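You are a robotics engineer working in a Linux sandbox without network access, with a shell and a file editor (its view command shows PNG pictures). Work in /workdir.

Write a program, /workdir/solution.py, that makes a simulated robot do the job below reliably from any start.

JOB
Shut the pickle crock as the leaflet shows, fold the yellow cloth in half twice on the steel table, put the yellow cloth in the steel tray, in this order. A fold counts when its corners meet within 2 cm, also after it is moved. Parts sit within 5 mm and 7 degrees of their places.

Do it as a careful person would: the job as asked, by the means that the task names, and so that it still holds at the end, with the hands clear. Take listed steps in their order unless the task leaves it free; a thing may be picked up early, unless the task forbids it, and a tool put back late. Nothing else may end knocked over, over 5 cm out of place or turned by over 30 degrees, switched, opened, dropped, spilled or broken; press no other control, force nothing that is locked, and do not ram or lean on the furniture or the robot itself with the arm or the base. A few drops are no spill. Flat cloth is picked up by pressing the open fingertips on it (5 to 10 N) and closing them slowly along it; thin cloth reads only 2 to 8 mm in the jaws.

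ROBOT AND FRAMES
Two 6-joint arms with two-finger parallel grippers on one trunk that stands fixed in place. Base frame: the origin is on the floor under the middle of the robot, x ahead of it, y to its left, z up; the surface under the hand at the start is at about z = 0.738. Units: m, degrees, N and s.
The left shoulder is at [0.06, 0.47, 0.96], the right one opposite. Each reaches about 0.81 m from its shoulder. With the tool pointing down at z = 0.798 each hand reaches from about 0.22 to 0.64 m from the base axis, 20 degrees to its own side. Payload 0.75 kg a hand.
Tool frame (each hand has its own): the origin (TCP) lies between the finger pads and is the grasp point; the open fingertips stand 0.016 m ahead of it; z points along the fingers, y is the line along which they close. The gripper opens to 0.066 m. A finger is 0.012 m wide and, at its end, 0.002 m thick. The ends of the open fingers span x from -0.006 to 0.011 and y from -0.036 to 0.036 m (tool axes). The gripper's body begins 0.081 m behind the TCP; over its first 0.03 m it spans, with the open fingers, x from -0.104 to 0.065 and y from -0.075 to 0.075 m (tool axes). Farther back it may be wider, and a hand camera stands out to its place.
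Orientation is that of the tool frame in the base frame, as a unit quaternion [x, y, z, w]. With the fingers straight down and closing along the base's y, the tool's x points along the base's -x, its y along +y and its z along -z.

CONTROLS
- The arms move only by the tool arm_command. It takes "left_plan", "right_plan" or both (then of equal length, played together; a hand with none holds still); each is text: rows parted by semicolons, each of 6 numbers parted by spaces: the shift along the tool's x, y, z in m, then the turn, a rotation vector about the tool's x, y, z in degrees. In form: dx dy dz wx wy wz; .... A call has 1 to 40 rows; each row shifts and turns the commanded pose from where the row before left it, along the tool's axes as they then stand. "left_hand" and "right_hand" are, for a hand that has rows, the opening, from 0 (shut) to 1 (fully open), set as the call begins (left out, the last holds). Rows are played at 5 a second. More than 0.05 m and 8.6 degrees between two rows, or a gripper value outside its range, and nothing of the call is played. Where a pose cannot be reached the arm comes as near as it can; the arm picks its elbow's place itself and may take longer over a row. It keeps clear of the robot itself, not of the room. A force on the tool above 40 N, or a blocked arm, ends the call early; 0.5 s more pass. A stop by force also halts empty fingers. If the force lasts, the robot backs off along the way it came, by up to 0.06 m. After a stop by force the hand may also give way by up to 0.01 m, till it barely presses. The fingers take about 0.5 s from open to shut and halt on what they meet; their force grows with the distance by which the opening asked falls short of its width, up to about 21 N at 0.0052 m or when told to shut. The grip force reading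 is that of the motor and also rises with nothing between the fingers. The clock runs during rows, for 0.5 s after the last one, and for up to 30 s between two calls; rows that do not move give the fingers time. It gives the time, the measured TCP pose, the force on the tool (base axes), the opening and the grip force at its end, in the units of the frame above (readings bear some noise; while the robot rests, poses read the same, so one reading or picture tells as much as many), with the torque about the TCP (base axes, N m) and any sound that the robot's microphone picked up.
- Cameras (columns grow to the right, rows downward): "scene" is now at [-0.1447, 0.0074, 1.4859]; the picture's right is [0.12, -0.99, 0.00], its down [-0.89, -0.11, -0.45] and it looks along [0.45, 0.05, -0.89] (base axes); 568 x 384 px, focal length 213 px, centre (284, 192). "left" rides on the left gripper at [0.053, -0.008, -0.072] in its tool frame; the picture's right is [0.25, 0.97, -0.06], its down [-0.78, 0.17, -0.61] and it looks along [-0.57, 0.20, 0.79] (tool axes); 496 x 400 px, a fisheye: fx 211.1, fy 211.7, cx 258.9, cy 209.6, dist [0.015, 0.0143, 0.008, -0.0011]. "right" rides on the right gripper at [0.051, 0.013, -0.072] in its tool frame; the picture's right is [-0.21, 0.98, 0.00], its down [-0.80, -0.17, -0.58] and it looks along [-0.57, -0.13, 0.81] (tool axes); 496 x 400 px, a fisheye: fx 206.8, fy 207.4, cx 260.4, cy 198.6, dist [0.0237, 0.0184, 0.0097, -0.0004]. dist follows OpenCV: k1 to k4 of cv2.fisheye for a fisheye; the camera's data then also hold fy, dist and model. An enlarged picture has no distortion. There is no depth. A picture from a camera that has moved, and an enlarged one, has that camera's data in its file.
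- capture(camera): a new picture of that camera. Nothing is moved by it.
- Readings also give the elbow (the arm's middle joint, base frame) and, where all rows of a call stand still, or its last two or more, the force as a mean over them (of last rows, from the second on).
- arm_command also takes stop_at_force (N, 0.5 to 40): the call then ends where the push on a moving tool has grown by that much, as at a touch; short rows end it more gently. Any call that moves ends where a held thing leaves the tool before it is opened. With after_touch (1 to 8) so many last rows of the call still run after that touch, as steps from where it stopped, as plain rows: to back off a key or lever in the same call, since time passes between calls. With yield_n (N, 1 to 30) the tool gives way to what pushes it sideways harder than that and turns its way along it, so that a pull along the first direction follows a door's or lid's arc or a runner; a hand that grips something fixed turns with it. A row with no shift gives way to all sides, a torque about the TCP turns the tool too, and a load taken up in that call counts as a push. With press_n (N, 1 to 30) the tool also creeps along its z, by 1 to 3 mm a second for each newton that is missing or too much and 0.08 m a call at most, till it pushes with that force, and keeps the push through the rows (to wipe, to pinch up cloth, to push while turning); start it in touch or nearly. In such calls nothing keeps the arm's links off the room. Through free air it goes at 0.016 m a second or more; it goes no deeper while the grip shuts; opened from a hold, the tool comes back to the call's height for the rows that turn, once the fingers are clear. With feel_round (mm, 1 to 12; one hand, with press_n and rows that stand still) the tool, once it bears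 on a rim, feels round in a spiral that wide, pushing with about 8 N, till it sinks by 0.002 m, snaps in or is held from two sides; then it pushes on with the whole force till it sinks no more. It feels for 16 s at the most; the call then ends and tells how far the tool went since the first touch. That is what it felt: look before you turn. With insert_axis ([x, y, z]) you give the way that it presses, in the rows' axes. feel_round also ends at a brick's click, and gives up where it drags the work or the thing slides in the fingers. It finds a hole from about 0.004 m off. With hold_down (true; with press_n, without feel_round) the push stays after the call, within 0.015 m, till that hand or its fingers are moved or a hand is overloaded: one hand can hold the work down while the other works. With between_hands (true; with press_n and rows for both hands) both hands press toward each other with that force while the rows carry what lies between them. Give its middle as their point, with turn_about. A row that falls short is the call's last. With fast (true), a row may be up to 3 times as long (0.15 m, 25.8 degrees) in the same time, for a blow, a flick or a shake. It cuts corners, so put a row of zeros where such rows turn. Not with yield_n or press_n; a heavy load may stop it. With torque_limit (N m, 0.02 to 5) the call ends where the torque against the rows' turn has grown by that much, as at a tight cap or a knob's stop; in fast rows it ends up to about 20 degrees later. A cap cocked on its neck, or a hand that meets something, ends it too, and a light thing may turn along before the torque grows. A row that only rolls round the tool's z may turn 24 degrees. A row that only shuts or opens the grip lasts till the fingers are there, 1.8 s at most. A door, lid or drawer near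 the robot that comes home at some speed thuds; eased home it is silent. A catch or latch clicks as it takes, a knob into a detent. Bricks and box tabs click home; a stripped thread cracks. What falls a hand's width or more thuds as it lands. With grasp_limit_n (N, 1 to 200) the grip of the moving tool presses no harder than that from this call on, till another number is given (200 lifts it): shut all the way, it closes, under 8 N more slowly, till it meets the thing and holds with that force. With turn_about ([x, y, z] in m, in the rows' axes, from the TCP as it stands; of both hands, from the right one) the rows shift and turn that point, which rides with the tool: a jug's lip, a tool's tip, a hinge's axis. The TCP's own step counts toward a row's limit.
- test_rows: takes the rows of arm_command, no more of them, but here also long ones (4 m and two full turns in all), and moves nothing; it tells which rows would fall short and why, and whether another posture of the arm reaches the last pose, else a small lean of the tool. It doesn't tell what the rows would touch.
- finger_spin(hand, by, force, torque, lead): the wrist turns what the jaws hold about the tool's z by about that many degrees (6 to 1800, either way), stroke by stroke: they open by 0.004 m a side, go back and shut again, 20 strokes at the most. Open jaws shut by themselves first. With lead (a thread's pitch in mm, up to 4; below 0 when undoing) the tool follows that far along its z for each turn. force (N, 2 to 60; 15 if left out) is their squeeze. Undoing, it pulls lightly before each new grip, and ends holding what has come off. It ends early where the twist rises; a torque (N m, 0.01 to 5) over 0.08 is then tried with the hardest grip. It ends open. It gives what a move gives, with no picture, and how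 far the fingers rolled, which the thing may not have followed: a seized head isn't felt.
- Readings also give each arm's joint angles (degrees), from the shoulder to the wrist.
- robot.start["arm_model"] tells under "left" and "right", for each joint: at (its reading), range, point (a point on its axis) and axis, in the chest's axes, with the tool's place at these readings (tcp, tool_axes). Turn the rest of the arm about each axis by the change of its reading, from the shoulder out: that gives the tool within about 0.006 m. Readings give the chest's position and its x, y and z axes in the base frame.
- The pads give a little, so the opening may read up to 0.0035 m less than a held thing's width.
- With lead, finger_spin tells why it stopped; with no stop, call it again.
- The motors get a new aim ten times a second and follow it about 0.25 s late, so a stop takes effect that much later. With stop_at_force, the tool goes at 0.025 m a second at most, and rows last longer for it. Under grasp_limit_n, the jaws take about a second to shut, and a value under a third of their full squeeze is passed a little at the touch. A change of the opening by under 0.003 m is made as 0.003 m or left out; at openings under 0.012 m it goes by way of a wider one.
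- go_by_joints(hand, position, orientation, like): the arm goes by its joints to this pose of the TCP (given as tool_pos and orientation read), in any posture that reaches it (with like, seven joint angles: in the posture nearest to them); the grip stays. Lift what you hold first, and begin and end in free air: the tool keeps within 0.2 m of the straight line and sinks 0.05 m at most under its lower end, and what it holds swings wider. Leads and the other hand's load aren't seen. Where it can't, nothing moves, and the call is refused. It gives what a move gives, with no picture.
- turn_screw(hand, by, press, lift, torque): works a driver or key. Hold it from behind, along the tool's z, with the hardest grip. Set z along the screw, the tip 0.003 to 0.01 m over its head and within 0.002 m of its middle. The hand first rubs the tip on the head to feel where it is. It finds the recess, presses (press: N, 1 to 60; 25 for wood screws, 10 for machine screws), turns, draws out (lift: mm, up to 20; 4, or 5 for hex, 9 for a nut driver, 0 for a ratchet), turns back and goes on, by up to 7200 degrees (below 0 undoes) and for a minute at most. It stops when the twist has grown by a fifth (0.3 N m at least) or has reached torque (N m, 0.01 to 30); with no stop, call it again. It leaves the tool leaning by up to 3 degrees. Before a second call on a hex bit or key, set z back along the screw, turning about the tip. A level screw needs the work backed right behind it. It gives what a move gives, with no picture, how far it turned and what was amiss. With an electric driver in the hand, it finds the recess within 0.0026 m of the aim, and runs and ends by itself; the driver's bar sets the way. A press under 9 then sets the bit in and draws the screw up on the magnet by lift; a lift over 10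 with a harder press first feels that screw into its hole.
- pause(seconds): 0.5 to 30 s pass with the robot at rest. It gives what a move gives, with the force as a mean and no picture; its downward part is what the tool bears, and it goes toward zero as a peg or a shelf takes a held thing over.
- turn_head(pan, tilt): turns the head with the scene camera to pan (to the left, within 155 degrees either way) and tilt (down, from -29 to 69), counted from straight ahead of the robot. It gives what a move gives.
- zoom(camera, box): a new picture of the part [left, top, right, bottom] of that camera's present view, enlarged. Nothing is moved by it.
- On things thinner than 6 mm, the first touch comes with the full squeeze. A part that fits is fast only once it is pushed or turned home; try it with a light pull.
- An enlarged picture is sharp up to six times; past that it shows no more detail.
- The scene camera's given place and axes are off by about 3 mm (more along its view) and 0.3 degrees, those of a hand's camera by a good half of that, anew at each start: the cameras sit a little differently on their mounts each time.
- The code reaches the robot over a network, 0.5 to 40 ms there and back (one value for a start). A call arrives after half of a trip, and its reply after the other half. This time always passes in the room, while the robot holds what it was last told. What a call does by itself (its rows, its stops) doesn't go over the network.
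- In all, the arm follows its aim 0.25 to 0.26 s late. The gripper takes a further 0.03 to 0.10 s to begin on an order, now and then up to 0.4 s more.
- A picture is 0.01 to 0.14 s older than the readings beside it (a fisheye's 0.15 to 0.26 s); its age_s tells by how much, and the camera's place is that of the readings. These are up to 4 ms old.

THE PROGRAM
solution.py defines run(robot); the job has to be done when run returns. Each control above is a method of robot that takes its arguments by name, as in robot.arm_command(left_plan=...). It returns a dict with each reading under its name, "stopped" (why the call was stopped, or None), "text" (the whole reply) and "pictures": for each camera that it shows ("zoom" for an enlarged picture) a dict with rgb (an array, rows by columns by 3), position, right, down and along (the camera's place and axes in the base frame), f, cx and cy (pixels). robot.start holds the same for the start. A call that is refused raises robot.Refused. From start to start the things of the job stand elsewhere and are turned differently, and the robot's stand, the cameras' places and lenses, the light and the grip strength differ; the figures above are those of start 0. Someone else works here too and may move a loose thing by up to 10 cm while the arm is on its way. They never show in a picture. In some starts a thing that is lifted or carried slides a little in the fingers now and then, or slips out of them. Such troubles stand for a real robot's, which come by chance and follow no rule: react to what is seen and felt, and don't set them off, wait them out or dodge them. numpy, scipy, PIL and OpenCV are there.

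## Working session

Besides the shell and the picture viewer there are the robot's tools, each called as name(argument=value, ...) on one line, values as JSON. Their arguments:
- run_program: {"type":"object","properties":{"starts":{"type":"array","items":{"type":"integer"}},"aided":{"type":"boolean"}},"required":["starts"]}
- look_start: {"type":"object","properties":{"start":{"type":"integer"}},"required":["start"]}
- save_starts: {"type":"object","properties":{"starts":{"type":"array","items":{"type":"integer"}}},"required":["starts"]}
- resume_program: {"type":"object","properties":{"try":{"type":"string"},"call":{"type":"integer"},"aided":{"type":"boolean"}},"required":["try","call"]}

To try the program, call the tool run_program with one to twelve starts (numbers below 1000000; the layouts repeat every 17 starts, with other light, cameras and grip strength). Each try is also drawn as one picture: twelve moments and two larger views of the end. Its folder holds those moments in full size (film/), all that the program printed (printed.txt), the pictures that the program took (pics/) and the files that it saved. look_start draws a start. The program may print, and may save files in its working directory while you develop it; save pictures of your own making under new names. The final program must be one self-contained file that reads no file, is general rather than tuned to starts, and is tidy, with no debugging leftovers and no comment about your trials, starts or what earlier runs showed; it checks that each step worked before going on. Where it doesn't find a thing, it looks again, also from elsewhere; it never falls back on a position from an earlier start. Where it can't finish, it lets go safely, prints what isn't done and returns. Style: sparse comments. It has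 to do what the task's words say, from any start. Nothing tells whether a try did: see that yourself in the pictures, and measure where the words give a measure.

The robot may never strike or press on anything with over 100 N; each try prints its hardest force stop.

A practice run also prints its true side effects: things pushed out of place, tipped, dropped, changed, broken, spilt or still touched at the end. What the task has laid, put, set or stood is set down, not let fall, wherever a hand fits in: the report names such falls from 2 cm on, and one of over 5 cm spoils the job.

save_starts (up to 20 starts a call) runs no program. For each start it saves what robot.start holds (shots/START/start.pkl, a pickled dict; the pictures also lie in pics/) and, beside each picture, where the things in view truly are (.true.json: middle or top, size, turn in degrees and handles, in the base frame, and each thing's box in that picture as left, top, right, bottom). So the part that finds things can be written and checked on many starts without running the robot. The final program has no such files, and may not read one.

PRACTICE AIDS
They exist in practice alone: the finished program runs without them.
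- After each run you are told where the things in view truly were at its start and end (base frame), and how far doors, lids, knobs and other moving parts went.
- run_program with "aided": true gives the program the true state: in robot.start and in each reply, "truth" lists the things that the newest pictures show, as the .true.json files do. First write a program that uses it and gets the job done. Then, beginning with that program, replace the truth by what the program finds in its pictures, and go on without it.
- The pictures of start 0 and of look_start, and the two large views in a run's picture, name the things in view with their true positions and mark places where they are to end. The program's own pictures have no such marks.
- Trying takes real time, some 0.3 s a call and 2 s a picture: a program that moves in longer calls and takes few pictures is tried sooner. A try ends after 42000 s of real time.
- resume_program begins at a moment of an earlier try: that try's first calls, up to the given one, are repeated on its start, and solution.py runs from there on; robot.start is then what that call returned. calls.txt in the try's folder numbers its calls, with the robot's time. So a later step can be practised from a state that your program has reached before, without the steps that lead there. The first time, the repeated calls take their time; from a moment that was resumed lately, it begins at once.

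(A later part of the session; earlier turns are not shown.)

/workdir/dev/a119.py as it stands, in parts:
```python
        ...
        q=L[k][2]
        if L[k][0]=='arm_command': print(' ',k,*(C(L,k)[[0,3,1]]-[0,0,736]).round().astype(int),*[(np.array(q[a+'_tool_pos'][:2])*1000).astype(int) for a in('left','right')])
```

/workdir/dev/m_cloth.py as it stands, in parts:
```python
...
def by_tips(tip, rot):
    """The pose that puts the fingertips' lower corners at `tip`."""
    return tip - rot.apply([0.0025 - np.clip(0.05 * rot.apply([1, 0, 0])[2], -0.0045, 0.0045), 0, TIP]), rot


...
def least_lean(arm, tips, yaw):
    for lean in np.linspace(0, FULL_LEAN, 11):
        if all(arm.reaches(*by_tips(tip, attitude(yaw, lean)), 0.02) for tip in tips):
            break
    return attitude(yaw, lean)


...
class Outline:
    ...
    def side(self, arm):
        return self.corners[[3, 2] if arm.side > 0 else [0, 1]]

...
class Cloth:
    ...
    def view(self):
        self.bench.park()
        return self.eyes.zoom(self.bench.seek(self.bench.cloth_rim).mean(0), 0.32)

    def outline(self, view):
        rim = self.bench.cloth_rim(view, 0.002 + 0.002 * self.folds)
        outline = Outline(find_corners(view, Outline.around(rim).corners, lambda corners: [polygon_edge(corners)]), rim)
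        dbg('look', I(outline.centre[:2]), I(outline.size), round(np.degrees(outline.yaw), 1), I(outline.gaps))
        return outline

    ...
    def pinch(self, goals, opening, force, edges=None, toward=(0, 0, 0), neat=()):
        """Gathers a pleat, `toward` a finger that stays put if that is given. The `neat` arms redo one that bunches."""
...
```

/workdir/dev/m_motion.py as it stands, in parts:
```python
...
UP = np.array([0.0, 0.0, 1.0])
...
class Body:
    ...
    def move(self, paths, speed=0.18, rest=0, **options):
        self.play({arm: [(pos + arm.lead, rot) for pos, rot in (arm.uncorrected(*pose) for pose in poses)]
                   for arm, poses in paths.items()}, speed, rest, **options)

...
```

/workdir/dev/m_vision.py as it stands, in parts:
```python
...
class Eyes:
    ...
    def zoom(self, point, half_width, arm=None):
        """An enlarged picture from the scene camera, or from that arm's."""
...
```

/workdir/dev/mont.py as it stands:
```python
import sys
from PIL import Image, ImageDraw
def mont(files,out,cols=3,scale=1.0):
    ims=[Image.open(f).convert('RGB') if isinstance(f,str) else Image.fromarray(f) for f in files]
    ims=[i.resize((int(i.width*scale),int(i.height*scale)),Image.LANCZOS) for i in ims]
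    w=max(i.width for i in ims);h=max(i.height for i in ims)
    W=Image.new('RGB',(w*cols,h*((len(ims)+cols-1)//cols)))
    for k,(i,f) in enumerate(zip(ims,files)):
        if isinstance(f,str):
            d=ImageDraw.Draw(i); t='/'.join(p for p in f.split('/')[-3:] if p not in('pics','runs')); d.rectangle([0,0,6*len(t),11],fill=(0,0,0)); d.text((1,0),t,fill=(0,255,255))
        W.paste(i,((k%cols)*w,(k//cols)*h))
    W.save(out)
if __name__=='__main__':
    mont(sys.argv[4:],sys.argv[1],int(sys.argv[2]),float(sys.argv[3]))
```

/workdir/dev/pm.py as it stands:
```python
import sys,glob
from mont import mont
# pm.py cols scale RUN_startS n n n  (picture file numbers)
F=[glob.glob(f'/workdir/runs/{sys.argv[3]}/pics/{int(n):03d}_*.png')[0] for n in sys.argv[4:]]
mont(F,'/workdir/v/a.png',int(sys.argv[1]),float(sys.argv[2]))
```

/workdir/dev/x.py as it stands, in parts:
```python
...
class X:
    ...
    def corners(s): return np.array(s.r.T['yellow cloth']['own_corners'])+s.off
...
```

View /workdir/v/b.png

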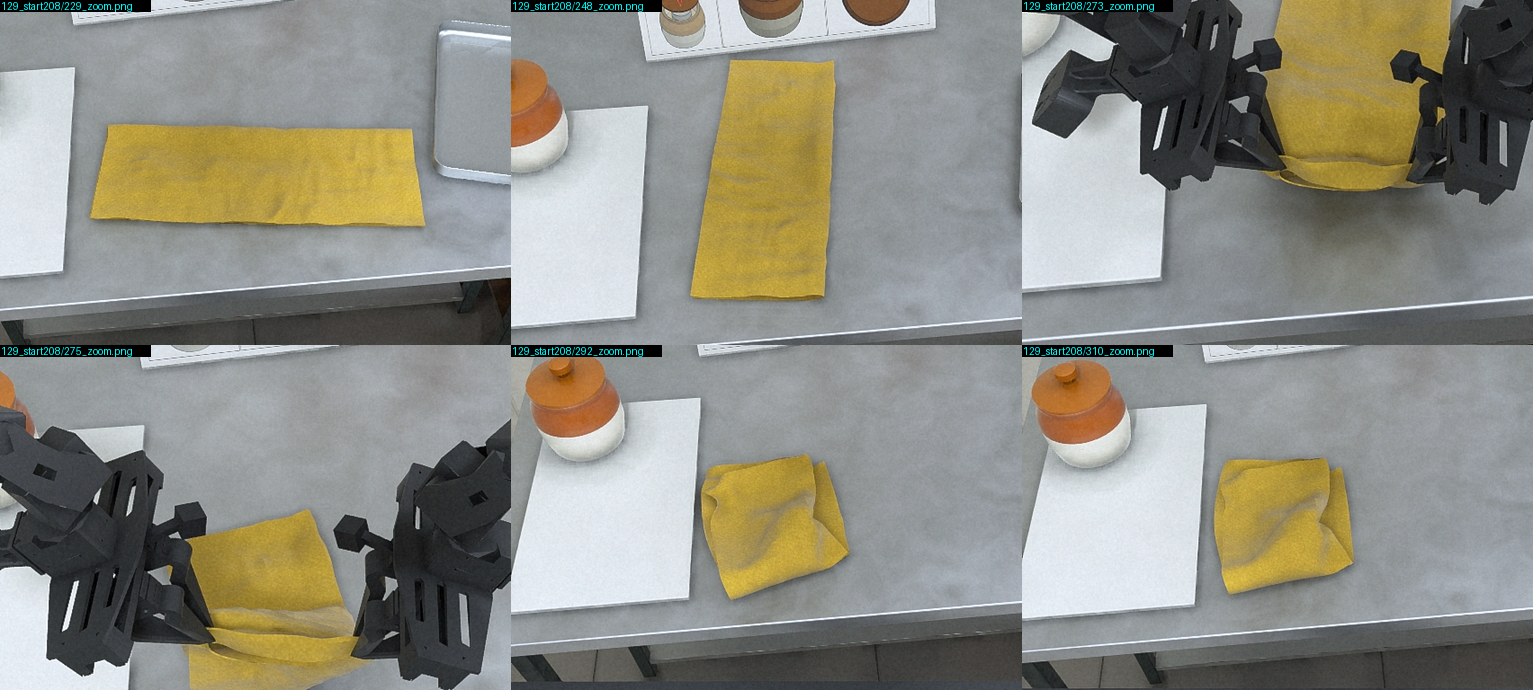

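```bash
cd /workdir/dev; python pm.py 4 0.7 129_start210 226 244 247 317 319 322 324 335 352 372 399 451
```

```text
(no output)
```

View /workdir/v/a.png

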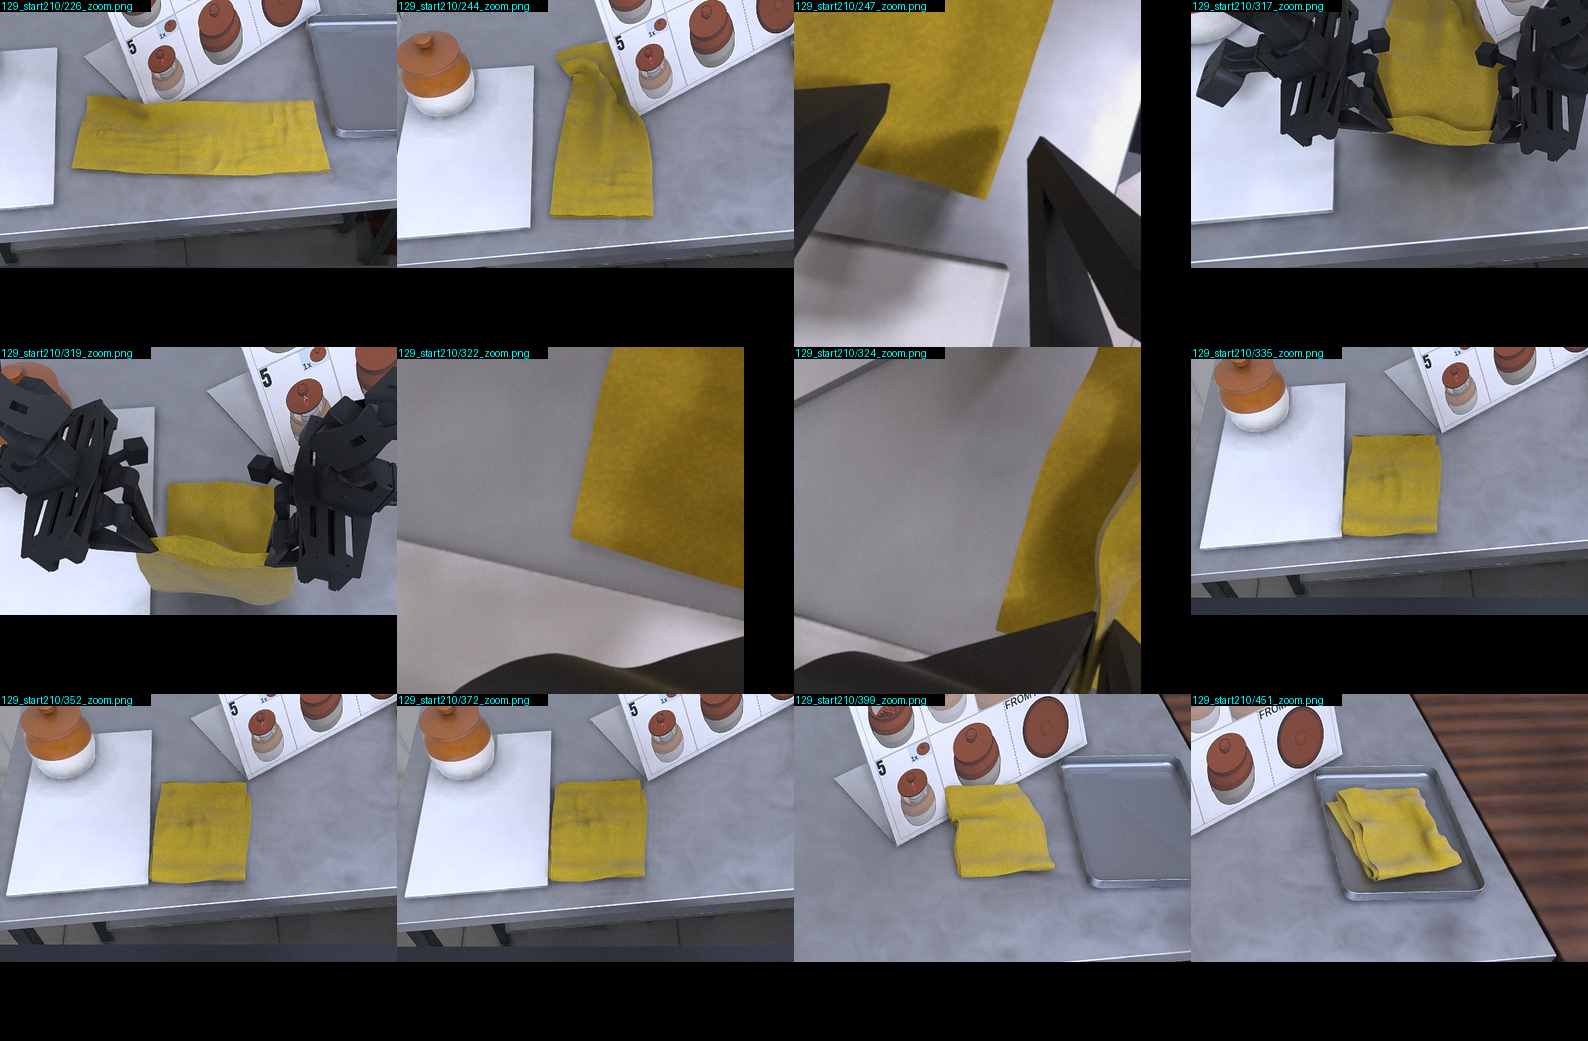

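```bash
cd /workdir/dev; cat m_scene.py; python - <<'E'
import glob,re
from mont import mont
F=[]
for d in sorted(glob.glob('/workdir/runs/*_start*')):
    s=int(d.split('start')[1]); r=int(d.split('/')[-1][:3])
    if s%17==6 and r>=79:
        p=sorted(glob.glob(d+'/pics/*_scene.png'))
        if p: F.append(p[0]); print(d, p[0][-16:])
mont(F[-12:],'/workdir/v/a.png',4,0.7)
E
```

```text
# ---------------------------------------------------------------- the table

BOARD = (0.33, 0.21, 0.008)
TRAY = (0.275, 0.21, 0.022)
WORK_AREA = np.array([0.5, 0.0, 0.74])
HEAD_POSES = ((0, 52), (10, 47), (-10, 58))
CALIBRATION_POSES = (((0.35, 0.19, 1.02), -0.6, 0.0), ((0.34, 0.14, 0.93), -0.7, 0.0), ((0.47, 0.17, 0.92), -1.0, 0.4),
                     ((0.53, 0.21, 0.94), -1.6, 0.0), ((0.34, 0.33, 0.95), -0.5, 0.0))


class Bench:
    """The robot at the table. Places are in the frame of the scene camera, to which both hands are calibrated."""

    def __init__(self, robot):
        self.body = Body(robot)
        self.eyes = Eyes(robot, self.body)
        self.head_poses = cycle(HEAD_POSES)

    def park(self, arms=None):
        """Takes the hands up and out of the scene camera's view."""
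        for arm in self.body.arms:
            arm.trim()
        self.body.move({arm: [(at_height(arm.pos - 0.03 * unit(level(arm.pos - arm.shoulder)), max(arm.pos[2], 0.92)), arm.rot),
                              (np.array([0.32, 0.58 * arm.side, 1.03]), DOWN)] for arm in arms or self.body.arms},
                       speed=0.22, rest=1)

    def seek(self, find):
        """Gives `find` a picture of the table, from one head pose after another until it succeeds."""
        for _ in HEAD_POSES:
            try:
                return find(self.eyes.zoom(WORK_AREA, 0.68))
            except Setback as setback:
                trouble = setback
                self.look_anew()
        raise trouble

    def look_anew(self):
        self.park()
        self.eyes.turn_head(*next(self.head_poses))

    def survey(self):
        def take_stock(wide):
            self.learn_colours(wide)
            self.find_board(wide)
            self.calibrate([(*polygon_edge(box_corners(self.board, self.board_yaw, BOARD)), "light"),
                            self.cloth_edge(self.eyes.zoom(self.cloth_rim(wide).mean(0), 0.3))])

        self.look_anew()
        self.seek(take_stock)

    def learn_colours(self, wide):
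        pixels = wide.pixel(grid(WORK_AREA, 0, 0.25, 0.5, 0.01))
        self.bare_warm, self.bare_yellow = (np.percentile(sample(image, pixels), 33) for image in (wide.warm, wide.yellow))

    def coloured(self, view):
        return ndi.maximum_filter((view.warm > self.bare_warm + 0.3).astype(np.float32), 5)

    def find_board(self, wide):
        """The work board's size in the picture gives the table's height."""
        centre, yaw = find_rectangle(wide, WORK_AREA + BOARD[2] * UP, (0.45, 0.7), BOARD, True, self.coloured(wide))
        x, share = fit_edges([self.eyes.zoom(centre - [0.015, 0, 0], 0.29)],
                             lambda x, view: [(*polygon_edge(box_corners(x[:3], x[3], BOARD)), "light")],
                             [*centre, yaw], [0.02, 0.02, 0.01, 0.1])
        self.board, self.board_yaw, self.table = x[:3], x[3], x[2] - BOARD[2]
        self.near_edge = max(x[0] + (x[1] - y) * np.tan(x[3]) for y in (-0.06, 0.1)) - BOARD[0] / 2 - 0.037
        if share < 0.4 or abs(self.table - WORK_AREA[2]) > 0.025:
            raise Setback("the work board is not in sight")

    def warmth(self, view):
        """How much warmer than the bare board and table each pixel looks; every camera has a cast of its own."""
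        pixels = view.pixel(grid(self.board + 0.1 * direction(self.board_yaw), self.board_yaw, 0.28, 0.125, 0.005))
        bare = sample(view.warm, pixels)[view.shows(pixels) & (sample(view.dark, pixels) < 0.5)]
        return view.warm - (np.percentile(bare, 25) if bare.size else 0)

    def off_board(self, points):
        return outside(points, self.board, self.board_yaw, BOARD)

    def fit_tray(self, centre, yaw):
        """The tray's place and yaw, and the share of its rim that shows there."""
        rim = self.table + TRAY[2]
        x, share = fit_edges([self.eyes.zoom(at_height(centre, rim), 0.23)],
                             lambda x, view: [(*polygon_edge(box_corners(at_height(x, rim), x[2], TRAY)), "line")],
                             [*centre[:2], yaw], [0.03, 0.03, 0.1], (6, 4, 4))
        return at_height(x, self.table), x[2], share

    def find_tray(self, wide):
        side = np.array([0.5, -np.sign(self.board[1]) * 0.3, self.table + TRAY[2]])
        centre, yaw, share = self.fit_tray(*find_rectangle(wide, side, (0.4, 0.4), TRAY, False, self.coloured(wide)))
        if share < 0.3:
            raise Setback("the steel tray is not in sight")
        return centre, yaw, share

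    def cloth_mask(self, view):
        alike = (view.yellow > self.bare_yellow + 0.27) & (view.ruddy < 0.47) & (view.dark < 0.5)
        labels, count = ndi.label(ndi.binary_opening(alike, iterations=2))
        if not count:
            raise Setback("no yellow cloth is in sight")
        core = labels == 1 + np.bincount(labels.ravel(), (0.47 - view.ruddy).ravel())[1:].argmax()
        return ndi.binary_fill_holes(ndi.binary_dilation(core, iterations=3, mask=alike))

    def cloth_rim(self, view, height=0.002):
        contours = cv2.findContours(self.cloth_mask(view).astype(np.uint8), cv2.RETR_EXTERNAL, cv2.CHAIN_APPROX_NONE)[0]
        return view.point(max(contours, key=len)[:, 0], self.table + height)

    def cloth_edge(self, view):
        points = ndi.gaussian_filter1d(self.cloth_rim(view), 1.5, axis=0, mode="wrap")
        tangents = unit(np.roll(points, -3, 0) - np.roll(points, 3, 0))
        hit, _, good = find_edges(view, points, tangents, "yellow", 3)
        return view.point(hit, points[0, 2])[good][::10], tangents[good][::10], "yellow"

    def calibrate(self, edges):
        """Finds each arm's errors from how its camera sees edges that the scene camera has placed."""
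        arms, views = self.body.arms, []
        for pos, yaw, lean in CALIBRATION_POSES:
            self.body.move({arm: [(np.multiply(pos, [1, arm.side, 1]), attitude(yaw * arm.side, lean))] for arm in arms},
                           speed=0.22, rest=2, opening=FULL_OPENING)
            for arm in arms:
                view = self.eyes.capture(arm.name)
                view.arm, view.tool, view.basis = arm, arm.reading[0], arm.error_basis(*arm.reading)
                views.append(view)

        # The unknowns: fourteen for each arm, three for the scene camera's shift, one for its turn.
        mixing = {arm: np.zeros((17, 32)) for arm in arms}
        for k, arm in enumerate(arms):
            self.eyes.find_mount(arm, views[k::2])
            mixing[arm][:14, 14 * k:14 * k + 14] = arm.likely_errors()
            mixing[arm][14:, 28:] = 0.007 * np.c_[np.eye(3), np.cross(UP, arm.shoulder - WORK_AREA)]
            mixing[arm][0, 31] = 0.007

        def model(x, view):
            view.correct(view.tool, view.basis @ mixing[view.arm] @ x)
            return edges

        def contrast(view, twist):
            view.correct(view.tool, twist)
            total = 0
            for points, tangents, kind in edges:
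                at, normal = edge_normals(view, points, tangents)
                fall = sample(getattr(view, kind), at - 5 * normal) - sample(getattr(view, kind), at + 5 * normal)
                total += np.clip(fall, 0, 0.3)[(sample(view.dark, at + 5 * normal) < 0.5) & view.shows(at)].sum()
            return total

        x = np.zeros(32)
        twists = [np.r_[0, 0, 0, turn] for turn in product(np.radians(np.arange(-6, 6.1, 1.5)), repeat=3)]
        for first, second in zip(views[:2], views[2:4]):
            twist = max(twists, key=lambda t: contrast(first, t) + contrast(second, t))
            x[:28] += np.linalg.pinv(first.basis @ mixing[first.arm][:, :28]) @ twist
        for count, reaches in ((4, (12, 8, 5)), (len(views), (12, 8, 5, 3))):
            x, share = fit_edges(views[:count], model, np.zeros(32), np.ones(32), reaches, start=x)
        dbg('calib', round(share, 2), x[28:] * 7, round(length(x), 1))
        if share < 0.25:
            raise Setback("the cameras do not agree on the table")
        for arm in arms:
            arm.calibration = mixing[arm] @ x
            arm.trim()
/workdir/runs/080_start57 cs/000_scene.png
/workdir/runs/088_start74 cs/000_scene.png
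/workdir/runs/089_start6 cs/000_scene.png
/workdir/runs/094_start74 cs/000_scene.png
/workdir/runs/096_start23 cs/000_scene.png
/workdir/runs/106_start23 cs/000_scene.png
/workdir/runs/108_start108 cs/000_scene.png
/workdir/runs/112_start125 cs/000_scene.png
/workdir/runs/118_start142 cs/000_scene.png
/workdir/runs/119_start159 cs/000_scene.png
/workdir/runs/121_start176 cs/000_scene.png
/workdir/runs/122_start193 cs/000_scene.png
/workdir/runs/129_start210 cs/000_scene.png
```

View /workdir/v/a.png

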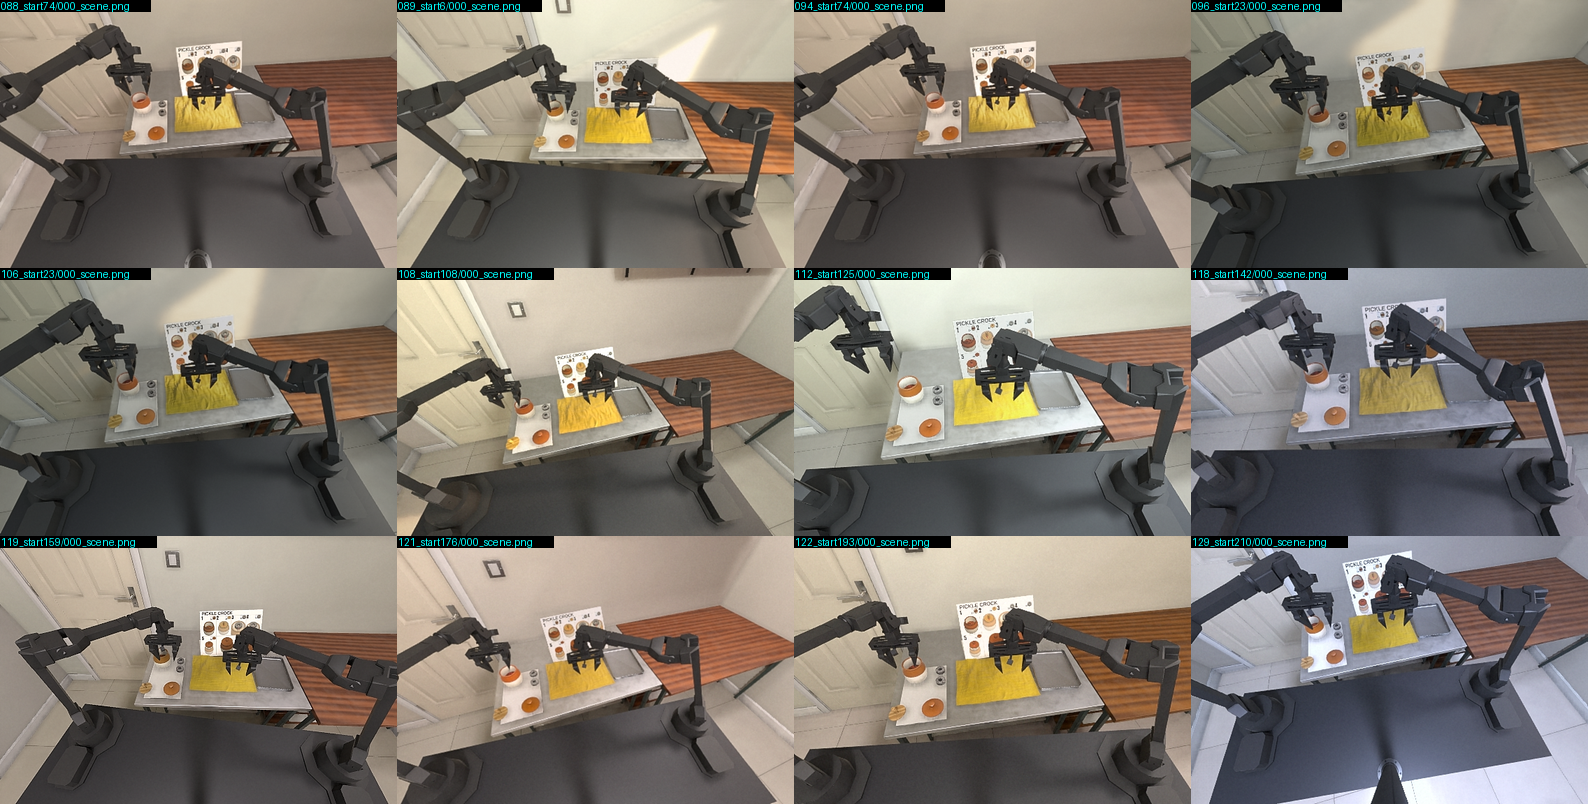

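```bash
cd /workdir/dev; ls ../runs/129_start210/film; sed -n 165,215p ../runs/129_start210/calls.txt | tr '\n' ';' | sed 's/arm_command/a/g'; python - <<'E'
import glob
from mont import mont
d='/workdir/runs/129_start210'
F=[d+'/pics/%03d_zoom.png'%n for n in (188,189,225)]+sorted(glob.glob(d+'/film/*'))[4:7]
print(F)
mont(F,'/workdir/v/a.png',3,0.8)
E
```

```text
00_0s.png
01_16s.png
02_55s.png
03_77s.png
04_103s.png
05_151s.png
06_191s.png
07_270s.png
08_335s.png
09_413s.png
10_567s.png
11_629s.png
165 263.5 s a;166 265.1 s a;167 266.6 s a;168 268.1 s a;169 269.7 s a;170 271.2 s a;171 272.7 s a;172 274.3 s a;173 275.8 s a;174 276.6 s a;175 277.9 s a;176 279.3 s a;177 280.8 s a;178 281.7 s a;179 283.0 s a;180 284.2 s a;181 285.4 s a;182 286.9 s a;183 288.4 s a;184 294.2 s a;185 296.7 s a;186 299.7 s a;187 301.2 s a;188 303.0 s a;189 306.5 s a;190 306.5 s zoom;191 306.6 s zoom;192 310.8 s a;193 313.2 s a;194 315.8 s a;195 318.3 s a;196 319.8 s a;197 321.4 s a;198 322.9 s a;199 324.4 s a;200 326.0 s a;201 334.6 s a;202 336.1 s a;203 337.4 s a;204 339.2 s a;205 343.3 s a;206 343.3 s zoom;207 343.4 s zoom;208 347.6 s a;209 350.0 s a;210 350.0 s zoom;211 350.1 s zoom;212 352.6 s a;213 354.2 s a;214 355.7 s a;215 357.3 s a;['/workdir/runs/129_start210/pics/188_zoom.png', '/workdir/runs/129_start210/pics/189_zoom.png', '/workdir/runs/129_start210/pics/225_zoom.png', '/workdir/runs/129_start210/film/04_103s.png', '/workdir/runs/129_start210/film/05_151s.png', '/workdir/runs/129_start210/film/06_191s.png']
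```

View /workdir/v/a.png

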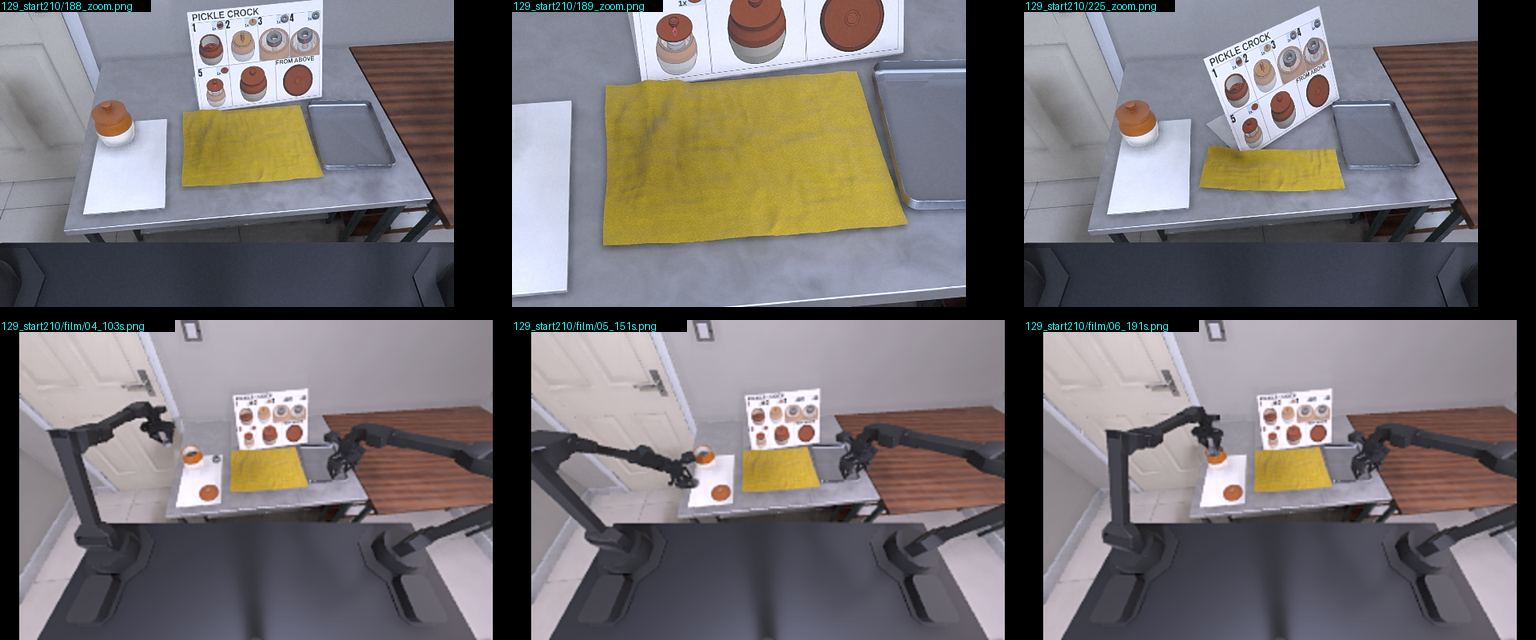

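```bash
cd /workdir/dev; python - <<'E'
import glob,re,json
from mont import mont
F=[]
for d in sorted(glob.glob('/workdir/runs/*_start*')):
    s=int(d.split('start')[1]); r=int(d.split('/')[-1][:3])
    if s%17==6 and r>=79:
        p=sorted(glob.glob(d+'/film/*.png'))
        if p: F.append(p[-1])
print([f[14:27] for f in F[-12:]])
mont(F[-12:],'/workdir/v/a.png',4,0.6)
E
```

```text
['088_start74/f', '089_start6/fi', '094_start74/f', '096_start23/f', '106_start23/f', '108_start108/', '112_start125/', '118_start142/', '119_start159/', '121_start176/', '122_start193/', '129_start210/']
```

View /workdir/v/a.png

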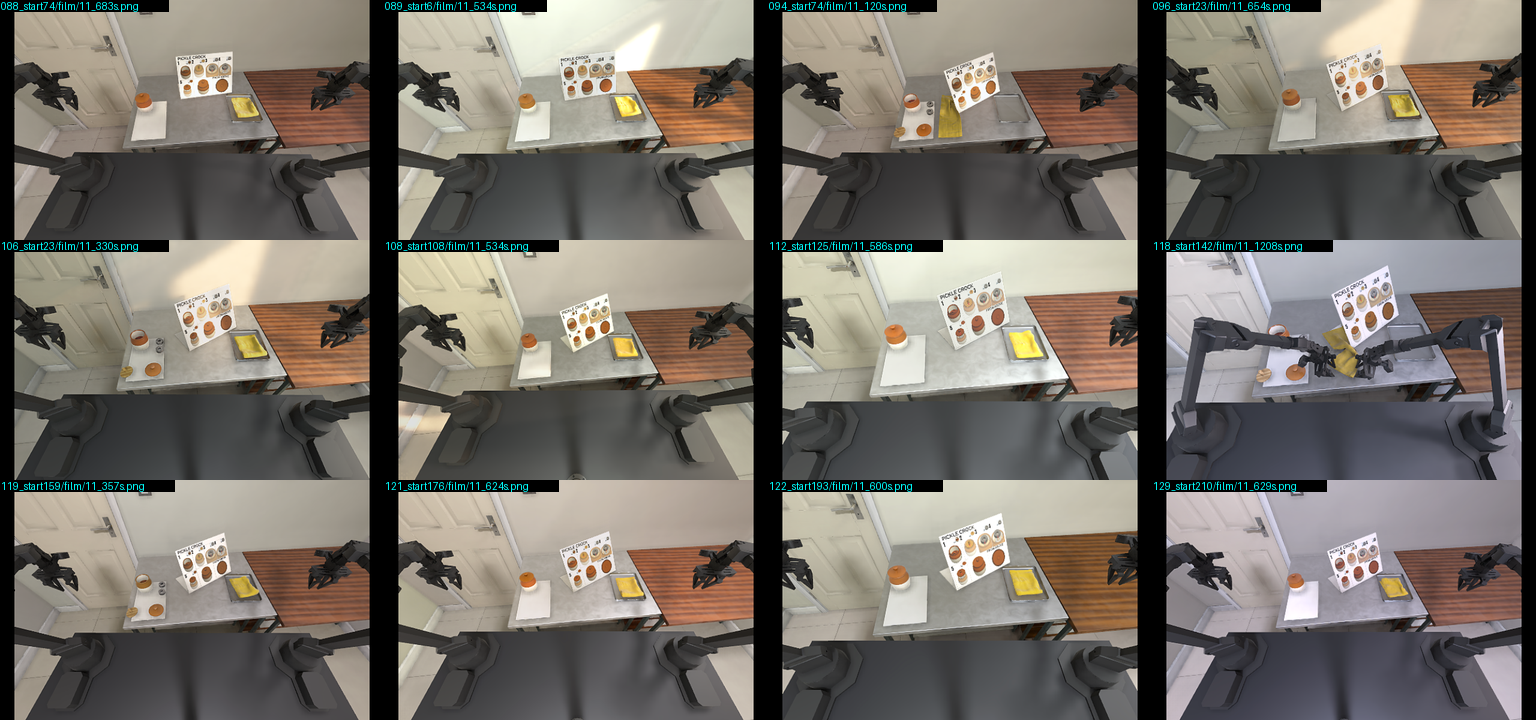

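```bash
cd /workdir/dev; ls ../runs/089_start6 ../runs/094_start74; ls old; for r in 088_start74 089_start6 094_start74 096_start23 119_start159; do echo == $r; grep -n "look\|pinch\|hang\|state" ../runs/$r/printed.txt | head -7 | cut -c1-220; done
```

```text
../runs/089_start6:
calls.txt
dbg.txt
film
film.png
log.pkl
pics
printed.txt
solution.py

../runs/094_start74:
calls.txt
dbg.txt
film
film.png
log.pkl
pics
printed.txt
solution.py
clean_108.py
clean_122.py
clean_129.py
m_cloth_051.py
m_cloth_053.py
m_cloth_055.py
m_cloth_059.py
m_cloth_060.py
m_cloth_061.py
m_cloth_071.py
m_cloth_095.py
m_cloth_096.py
m_cloth_117.py
m_cloth_scoop.py
m_cloth_v1.py
m_cloth_v3.py
m_cloth_v4.py
m_motion.py
m_motion_061.py
m_vision.py
== 088_start74
== 089_start6
== 094_start74
== 096_start23
== 119_start159
```

```bash
cd /workdir/dev; for r in 088_start74 089_start6 094_start74 096_start23 119_start159; do echo == $r; grep  "look\|pinch\|hang\|state" ../runs/$r/dbg.txt | head -6 | cut -c1-200; done; diff <(sed -n '/def hang_and_lay/,/def spread_jaws\|def smooth_corner\|def turn_back/p;/def fold_first/,/def turn_strip/p' ../runs/089_start6/solution.py) <(sed -n '/def hang_and_lay/,/def spread_jaws\|def smooth_corner\|def turn_back/p;/def fold_first/,/def turn_strip/p' ../runs/094_start74/solution.py); cat t40.py; cat mk
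```

```text
== 088_start74
165 look [538 -60] [298 393] 4.5 [3 2 2 5]
166 state [376 126   1] [296  21   1] [ 329 -368    1] [  32 -396    5] 0
192 pinch [2.  2.2] [8 6]
194 hang [292 125  44] [ 2  6 46] [  13 -386   57] [ -39 -389   77] 0.08
201 look [444 -63] [152 394] -1.7 [13  0  1  6]
202 state [373 130   2] [11  8  1] [  -1 -388    1] [  11 -394    7] 1
== 089_start6
160 look [543 -60] [298 395] 5.2 [2 1 1 3]
161 state [377 127   1] [296  21   1] [ 329 -368    1] [  32 -396    5] 0
181 pinch [2. 2.] [1 9]
183 hang [306 130  46] [-2 -5 45] [ -10 -381   41] [ -20 -382   43] 0.08
190 look [443 -56] [146 392] -2.0 [11  1  1  7]
191 state [380 144   2] [10 -3  1] [  -9 -395    1] [ -10 -395    5] 1
== 094_start74
25 look [538 -60] [299 393] 4.4 [3 2 2 4]
26 state [376 126   1] [296  21   1] [ 329 -368    1] [  32 -396    5] 0
54 pinch [2.2 2. ] [4 7]
56 hang [293 133  42] [10 -4 49] [  -9 -396   49] [ -24 -395   52] 0.08
63 look [441 -60] [153 391] 0.7 [ 4  1  1 12]
64 state [371 138   1] [14 -1  1] [   4 -395    1] [   4 -397    8] 1
== 096_start23
172 look [548 -62] [297 393] 4.9 [3 2 1 4]
173 state [384 123   1] [296  21   1] [ 329 -368    1] [  32 -396    5] 0
206 pinch [1.9 2.3] [8 5]
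208 hang [309 131  44] [12 -5 53] [  -7 -393   44] [ -17 -393   45] 0
215 look [449 -61] [156 391] 0.0 [4 2 1 6]
216 state [376 137   1] [15 -2  1] [   5 -397    1] [  -2 -397    8] 1
== 119_start159
25 look [542 -57] [298 394] 5.1 [2 1 1 4]
26 state [377 129   1] [296  21   1] [ 329 -367    1] [  32 -396    5] 0
47 pinch [2.2 1.9] [3 5]
49 hang [294 140  43] [ 7 -4 49] [  12 -396   45] [  -6 -398   46] 0
56 look [443 -56] [153 393] 1.1 [ 2  0  2 13]
57 state [370 143   1] [12 -2  1] [   5 -397    1] [   1 -398    8] 1
49c49
<         tips = {arm: flat.side(arm).mean(0) - 0.05 * arm.side * flat.aside + (0.0017 + 0.0013 * arm.side) * flat.ahead
---
>         tips = {arm: flat.side(arm).mean(0) - 0.028 * arm.side * flat.aside + (0.0026 + 0.0006 * arm.side) * flat.ahead
def main(x):
    dbg('CROCK',x.r.last['clock'] if 'clock' in x.r.last else 0)
    c=x.c
    persist(c.fold,12);spy_miss('FOLD2')
    t=x.r.T['cloth tray']['top'];c.put_in_tray();T=x.r.T
    spy_miss('TRAY',I(np.subtract(T['yellow cloth']['centre'],T['cloth tray']['top']))[:2],I(length(np.subtract(t,T['cloth tray']['top']))))
cd /workdir/dev; cat m_motion.py m_vision.py m_scene.py m_shapes.py m_crock.py m_cloth.py rec.py ids.py states.py x.py $@ > ../solution.py; python -m py_compile ../solution.py
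 python lint.py
```

```bash
cd /workdir/dev; cat x.py; cat t50.py; cat st.py; cat show.py; cat d4; sed -n 1,60p rec.py
```

```text
import traceback
class X:
    def __init__(s,robot):
        _G['x']=s;s.r=_Rec(robot)
        if robot.start['clock']>5:
            import pickle,base64;q=s.r.start
            s.sid,(V,cal),aims,q['arm_model'],T=pickle.loads(base64.b64decode(_STATES))[q['clock']]
            s.r.T={t['name']:t for t in T}
            q['pictures']={c:s.r.capture(camera=c)['pictures'][c] for c in ('scene',)+HANDS};s.B=Bench(s.r);vars(s.B).update(V)
            for a,c,(p,R) in zip(s.B.body.arms,cal,aims): a.calibration=c;a.trim();a.aim=p,Rot.from_quat(R)
        else: s.sid=_sid(robot);s.B=Bench(s.r);s.B.survey()
        s.var=s.sid//17;s.b=s.B.body;s.z=s.B.table;s.c=Cloth(s.B)
        s.off=s.B.board-s.r.T['crock work board']['centre']-[0,0,.004];s.B.crock=s.off+s.r.T['pickle crock']['centre']
    def corners(s): return np.array(s.r.T['yellow cloth']['own_corners'])+s.off
    def look(s):
        s.B.eyes.zoom(np.array(s.r.T['yellow cloth']['centre'])+[0,0,.02],.3);return s.corners()
    def miss(s,tag,pairs,*a):
        C=s.corners();dbg(tag,*[((C[i]-C[j])[:2]*1000).round().astype(int) for i,j in pairs],(C[:,2]*1000-s.z*1000).astype(int),s.r.T['yellow cloth']['lies_open'],'max',I(length(level(C-C[:,None])).max()),I(length(C-C[:,None]).max()),*a)
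def spy_miss(tag,*a): _G['x'].miss(tag,[(3,0),(2,0),(1,0)],*a)
def spy(tag,*a):
    x=_G['x'];W=np.array([q.width*1000 for q in x.b.arms]);C=x.look()
    if tag=='corners': dbg(tag,*[I(c-C[np.argmin(length(C-c)+3*(C[:,2]-x.z))])[:2] for c in a[0]])
    else: dbg(tag,I(C[0]-[0,0,x.z]),*I(C[[3,2,1]]-level(C[0])-[0,0,x.z]),*a)
def run(robot):
    try: main(X(robot))
    except Exception as e: dbg(" < ".join(f"{f.name}:{f.lineno}" for f in traceback.extract_tb(e.__traceback__)[::-1]),repr(e)[:150])
def I(v): return (np.array(v)*1000).round().astype(int)

def _true(name,near):
    x=_G['x'];c=[t for t in x.r.last.get('truth') or [] if t['name']==name] or [x.r.T[name]]
    return min(c,key=lambda t:length(t['centre']+x.off-near))
def spy_thing(tag,th,share,*a):
    t=_true(th.shape.name,th.foot);dbg(tag,th.shape.name[-4:],I(th.at(th.shape.height/2)-t['centre']-_G['x'].off),'tilt',np.degrees(th.axis[:2]),t['tilt'],round(share,2),*a)
def spy_grasp(th,e): dbg('grasp',I(e))
def spy_over(h,e):
    x=_G['x'];a=x.b.left;x.B.eyes.capture('left');t=_true(h.shape.name,a.pos);c=_true('pickle crock',a.pos)
    dbg('over',I(e),'true',I(np.subtract(t['centre'],c['centre'])-[0,0,.0495+h.shape.height/2]),t['tilt'])

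def spy2(tag,*a):
    x=_G['x'];C=x.look();l,r=x.b.arms;u=unit(level(r.rot.apply([0,1,0])));u*=np.sign(u[0]);A=np.array([u,np.cross(UP,u),UP]).T;T=tips_of(l)
    if tag in('lifted','drawn'): dbg(tag,'sp',I(length(T-tips_of(r))),*I((C[[2,1]]-T)@A),np.array([l.width,r.width])*1000)
    else: o=at_height(C[0],x.z);dbg(tag,round(np.degrees(heading(u))),'T',I((T-o)@A),*I((C[[3,2,1]]-o)@A),*a)
    return length(C[2]-C[1])<.022 and C[2,2]-x.z>.02
FOLLOW=.9
def main(x):
    c=x.c;c.folds=1
    class S: corners=np.zeros((4,3))+.05
    c.fold_second(S,.024);spy_miss('FOLD2')
# st.py RUN start:call ...  -> states.py (bench state + commanded poses) for resumed runs
import sys,base64,os
from lg import *
G={'dbg':lambda *a:0,'I':lambda *a:0}
exec(''.join(open(f'm_{m}.py').read() for m in 'motion vision scene'.split()),G)
from scipy.spatial.transform import Rotation as Rot
class Replay:
    def __init__(s,L,d):
        s.L=L;s.n=0;s.start=L[0][2]
        for c,p in s.start['pictures'].items(): p['rgb']=np.array(Image.open(rundir(r)+f'/pics/000_{c}.png' if os.path.exists(rundir(r)+f'/pics/000_{c}.png') else f'/workdir/shots/{d}/pics/000_{c}.png').convert('RGB'))
    def __getattr__(s,name):
        def call(**kw):
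            s.n+=1;assert s.L[s.n][0]==name,(s.n,name);q=s.L[s.n][2]
            for p in q['pictures'].values(): p['rgb']=np.array(Image.open(p['file']).convert('RGB'))
            return q
        return call
S={}
for a in sys.argv[2:]:
    st,ns=a.split(':');r=f'{sys.argv[1]}_start{st}';L=load(r);cf=f'/tmp/st_{r}.pkl'
    if not os.path.exists(cf):
        B=G['Bench'](Replay(L,st));B.survey()
        pickle.dump(({k:v for k,v in vars(B).items() if k not in('body','eyes','head_poses')},[a.calibration for a in B.body.arms]),open(cf,'wb'))
    ns=list(map(int,ns.split(',')));rd=lambda q,h:(np.array(q[h+'_tool_pos']),Rot.from_quat(q[h+'_orientation']))
    aim={h:rd(L[0][2],h) for h in('left','right')}
    for n in range(1,max(ns)+1):
        name,kw,q=L[n]
        for h in aim:
            if h+'_plan' in kw and name=='arm_command':
                for row in kw[h+'_plan'].split(';'):
                    v=np.array(row.split(),float);p,R=aim[h];aim[h]=p+R.apply(v[:3]),R*Rot.from_rotvec(v[3:],degrees=True)
                if q['stopped'] or f'{h} hand out of reach' in q['text']: aim[h]=rd(q,h)
        if n in ns:
            assert name=='arm_command',(a,n,name,[k for k in range(n-6,n+6) if L[k][0]=='arm_command'])
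            S[q['clock']]=(int(st),pickle.load(open(cf,'rb')),[(p,R.as_quat()) for p,R in aim.values()],L[0][2]['arm_model'],L[0][2]['truth'])
open('states.py','w').write('_STATES=%r\n'%base64.b64encode(pickle.dumps(S)))
import sys
from lg import *; from mont import mont
# show.py cols scale run:n,n,n run:n..  (n may be a-b)
F=[]
for a in sys.argv[3:]:
    r,ns=a.split(':');L=load(r)
    for n in ns.split(','):
        lo,hi=(n.split('-')*2)[:2]
        F+=[next(iter(L[k][2]['pictures'].values()))['file'] for k in range(int(lo),int(hi)+1) if k in L and L[k][2]['pictures']]
mont(F,'/workdir/v/a.png',int(sys.argv[1]),float(sys.argv[2]))
#!/usr/bin/env python
import sys,re,glob
for d in sorted(glob.glob(f'/workdir/runs/{sys.argv[1]}_*'),key=lambda d:int(d.split('start')[-1])):
    out=[];seen=0;s=int(d.split('start')[-1])
    for l in open(d+'/dbg.txt'):
        n,tag,*r=re.sub(r'\[ +','[',l).replace(' ]',']').split();r=' '.join(r);k=re.findall(r'\[.*?\]',r)
        if tag=='CROCK': out=[];continue
        if tag in('trim','flap'): seen=1
        if tag=='pinch' and seen==1: out.append(k[0])
        if tag=='jam': out.append('J'+r)
        if tag=='flap': out.append('flap')
        if tag=='over' and 'true' not in r: out.append('T'+k[0]);seen=2
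        if tag in('FOLD2','TRAY'): out.append(f'|{n} '+' '.join(k[:3])+' z'+k[3].split()[2]+' ='+r.split('max')[1].split()[1]);seen=0
        if tag=='SETBACK' or '<' in r: out.append('!'+r[-45:])
    print(s,'L%d'%(s%17),*out)

np.set_printoptions(precision=1,suppress=True,linewidth=220)
class _Rec:
    def __init__(s, robot):
        s._r = robot; s.start = robot.start; s.Refused = robot.Refused; s.n = 0; s.T = {}; _G['r'] = s
        s.f = open('log.pkl', 'wb'); s._dump('start', {}, robot.start)
    def _dump(s, name, kw, r):
        import pickle
        q = dict(r); q['pictures'] = {c: {k: v for k, v in p.items() if k != 'rgb'} for c, p in r.get('pictures', {}).items()}
        pickle.dump((s.n, name, kw, q), s.f); s.f.flush(); s.last = r
        for t in r.get('truth') or []: s.T[t['name']] = t
    def __getattr__(s, name):
        def call(**kw):
            r = getattr(s._r, name)(**kw)
            s.n += 1; s._dump(name, kw, r)
            if r.get('stopped') or 'out of reach' in r.get('text', ''): dbg('STOP', r.get('stopped') or [l for l in r['text'].split('\n') if 'reach' in l])
            return r
        return call
_G = {}
_DBG = open('dbg.txt', 'w')
def dbg(*a):
    print(_G['r'].n, *a, file=_DBG, flush=True)
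```

```bash
cd /workdir/dev; cat > t51.py <<'E'
def main(x):
    c=x.c;flat=c.outline(c.view());E=x.B.eyes
    at=flat.corners[2]-.06*flat.aside
    E.zoom(at,.07);dbg('pic')
    inset=.028 if x.sid==6 else .05
    goals={}
    for arm in c.arms:
        tip=flat.side(arm).mean(0)-inset*arm.side*flat.aside+(0.0032+0.0006*arm.side)*flat.ahead
        goals[arm]=by_tips(tip,least_lean(arm,[tip,tip+.1*UP],flat.yaw-arm.side*np.pi/2))
    c.pinch(goals,.042,11)
    for h in (.03,.06,.08,.1,.135,.185):
        x.b.move({a:[(p+h*UP,r)] for a,(p,r) in goals.items()},.1,2)
        E.zoom(at-[.04,0,0],.12);dbg('pic',h)
E
./mk t51.py
```

```text
(no output)
```

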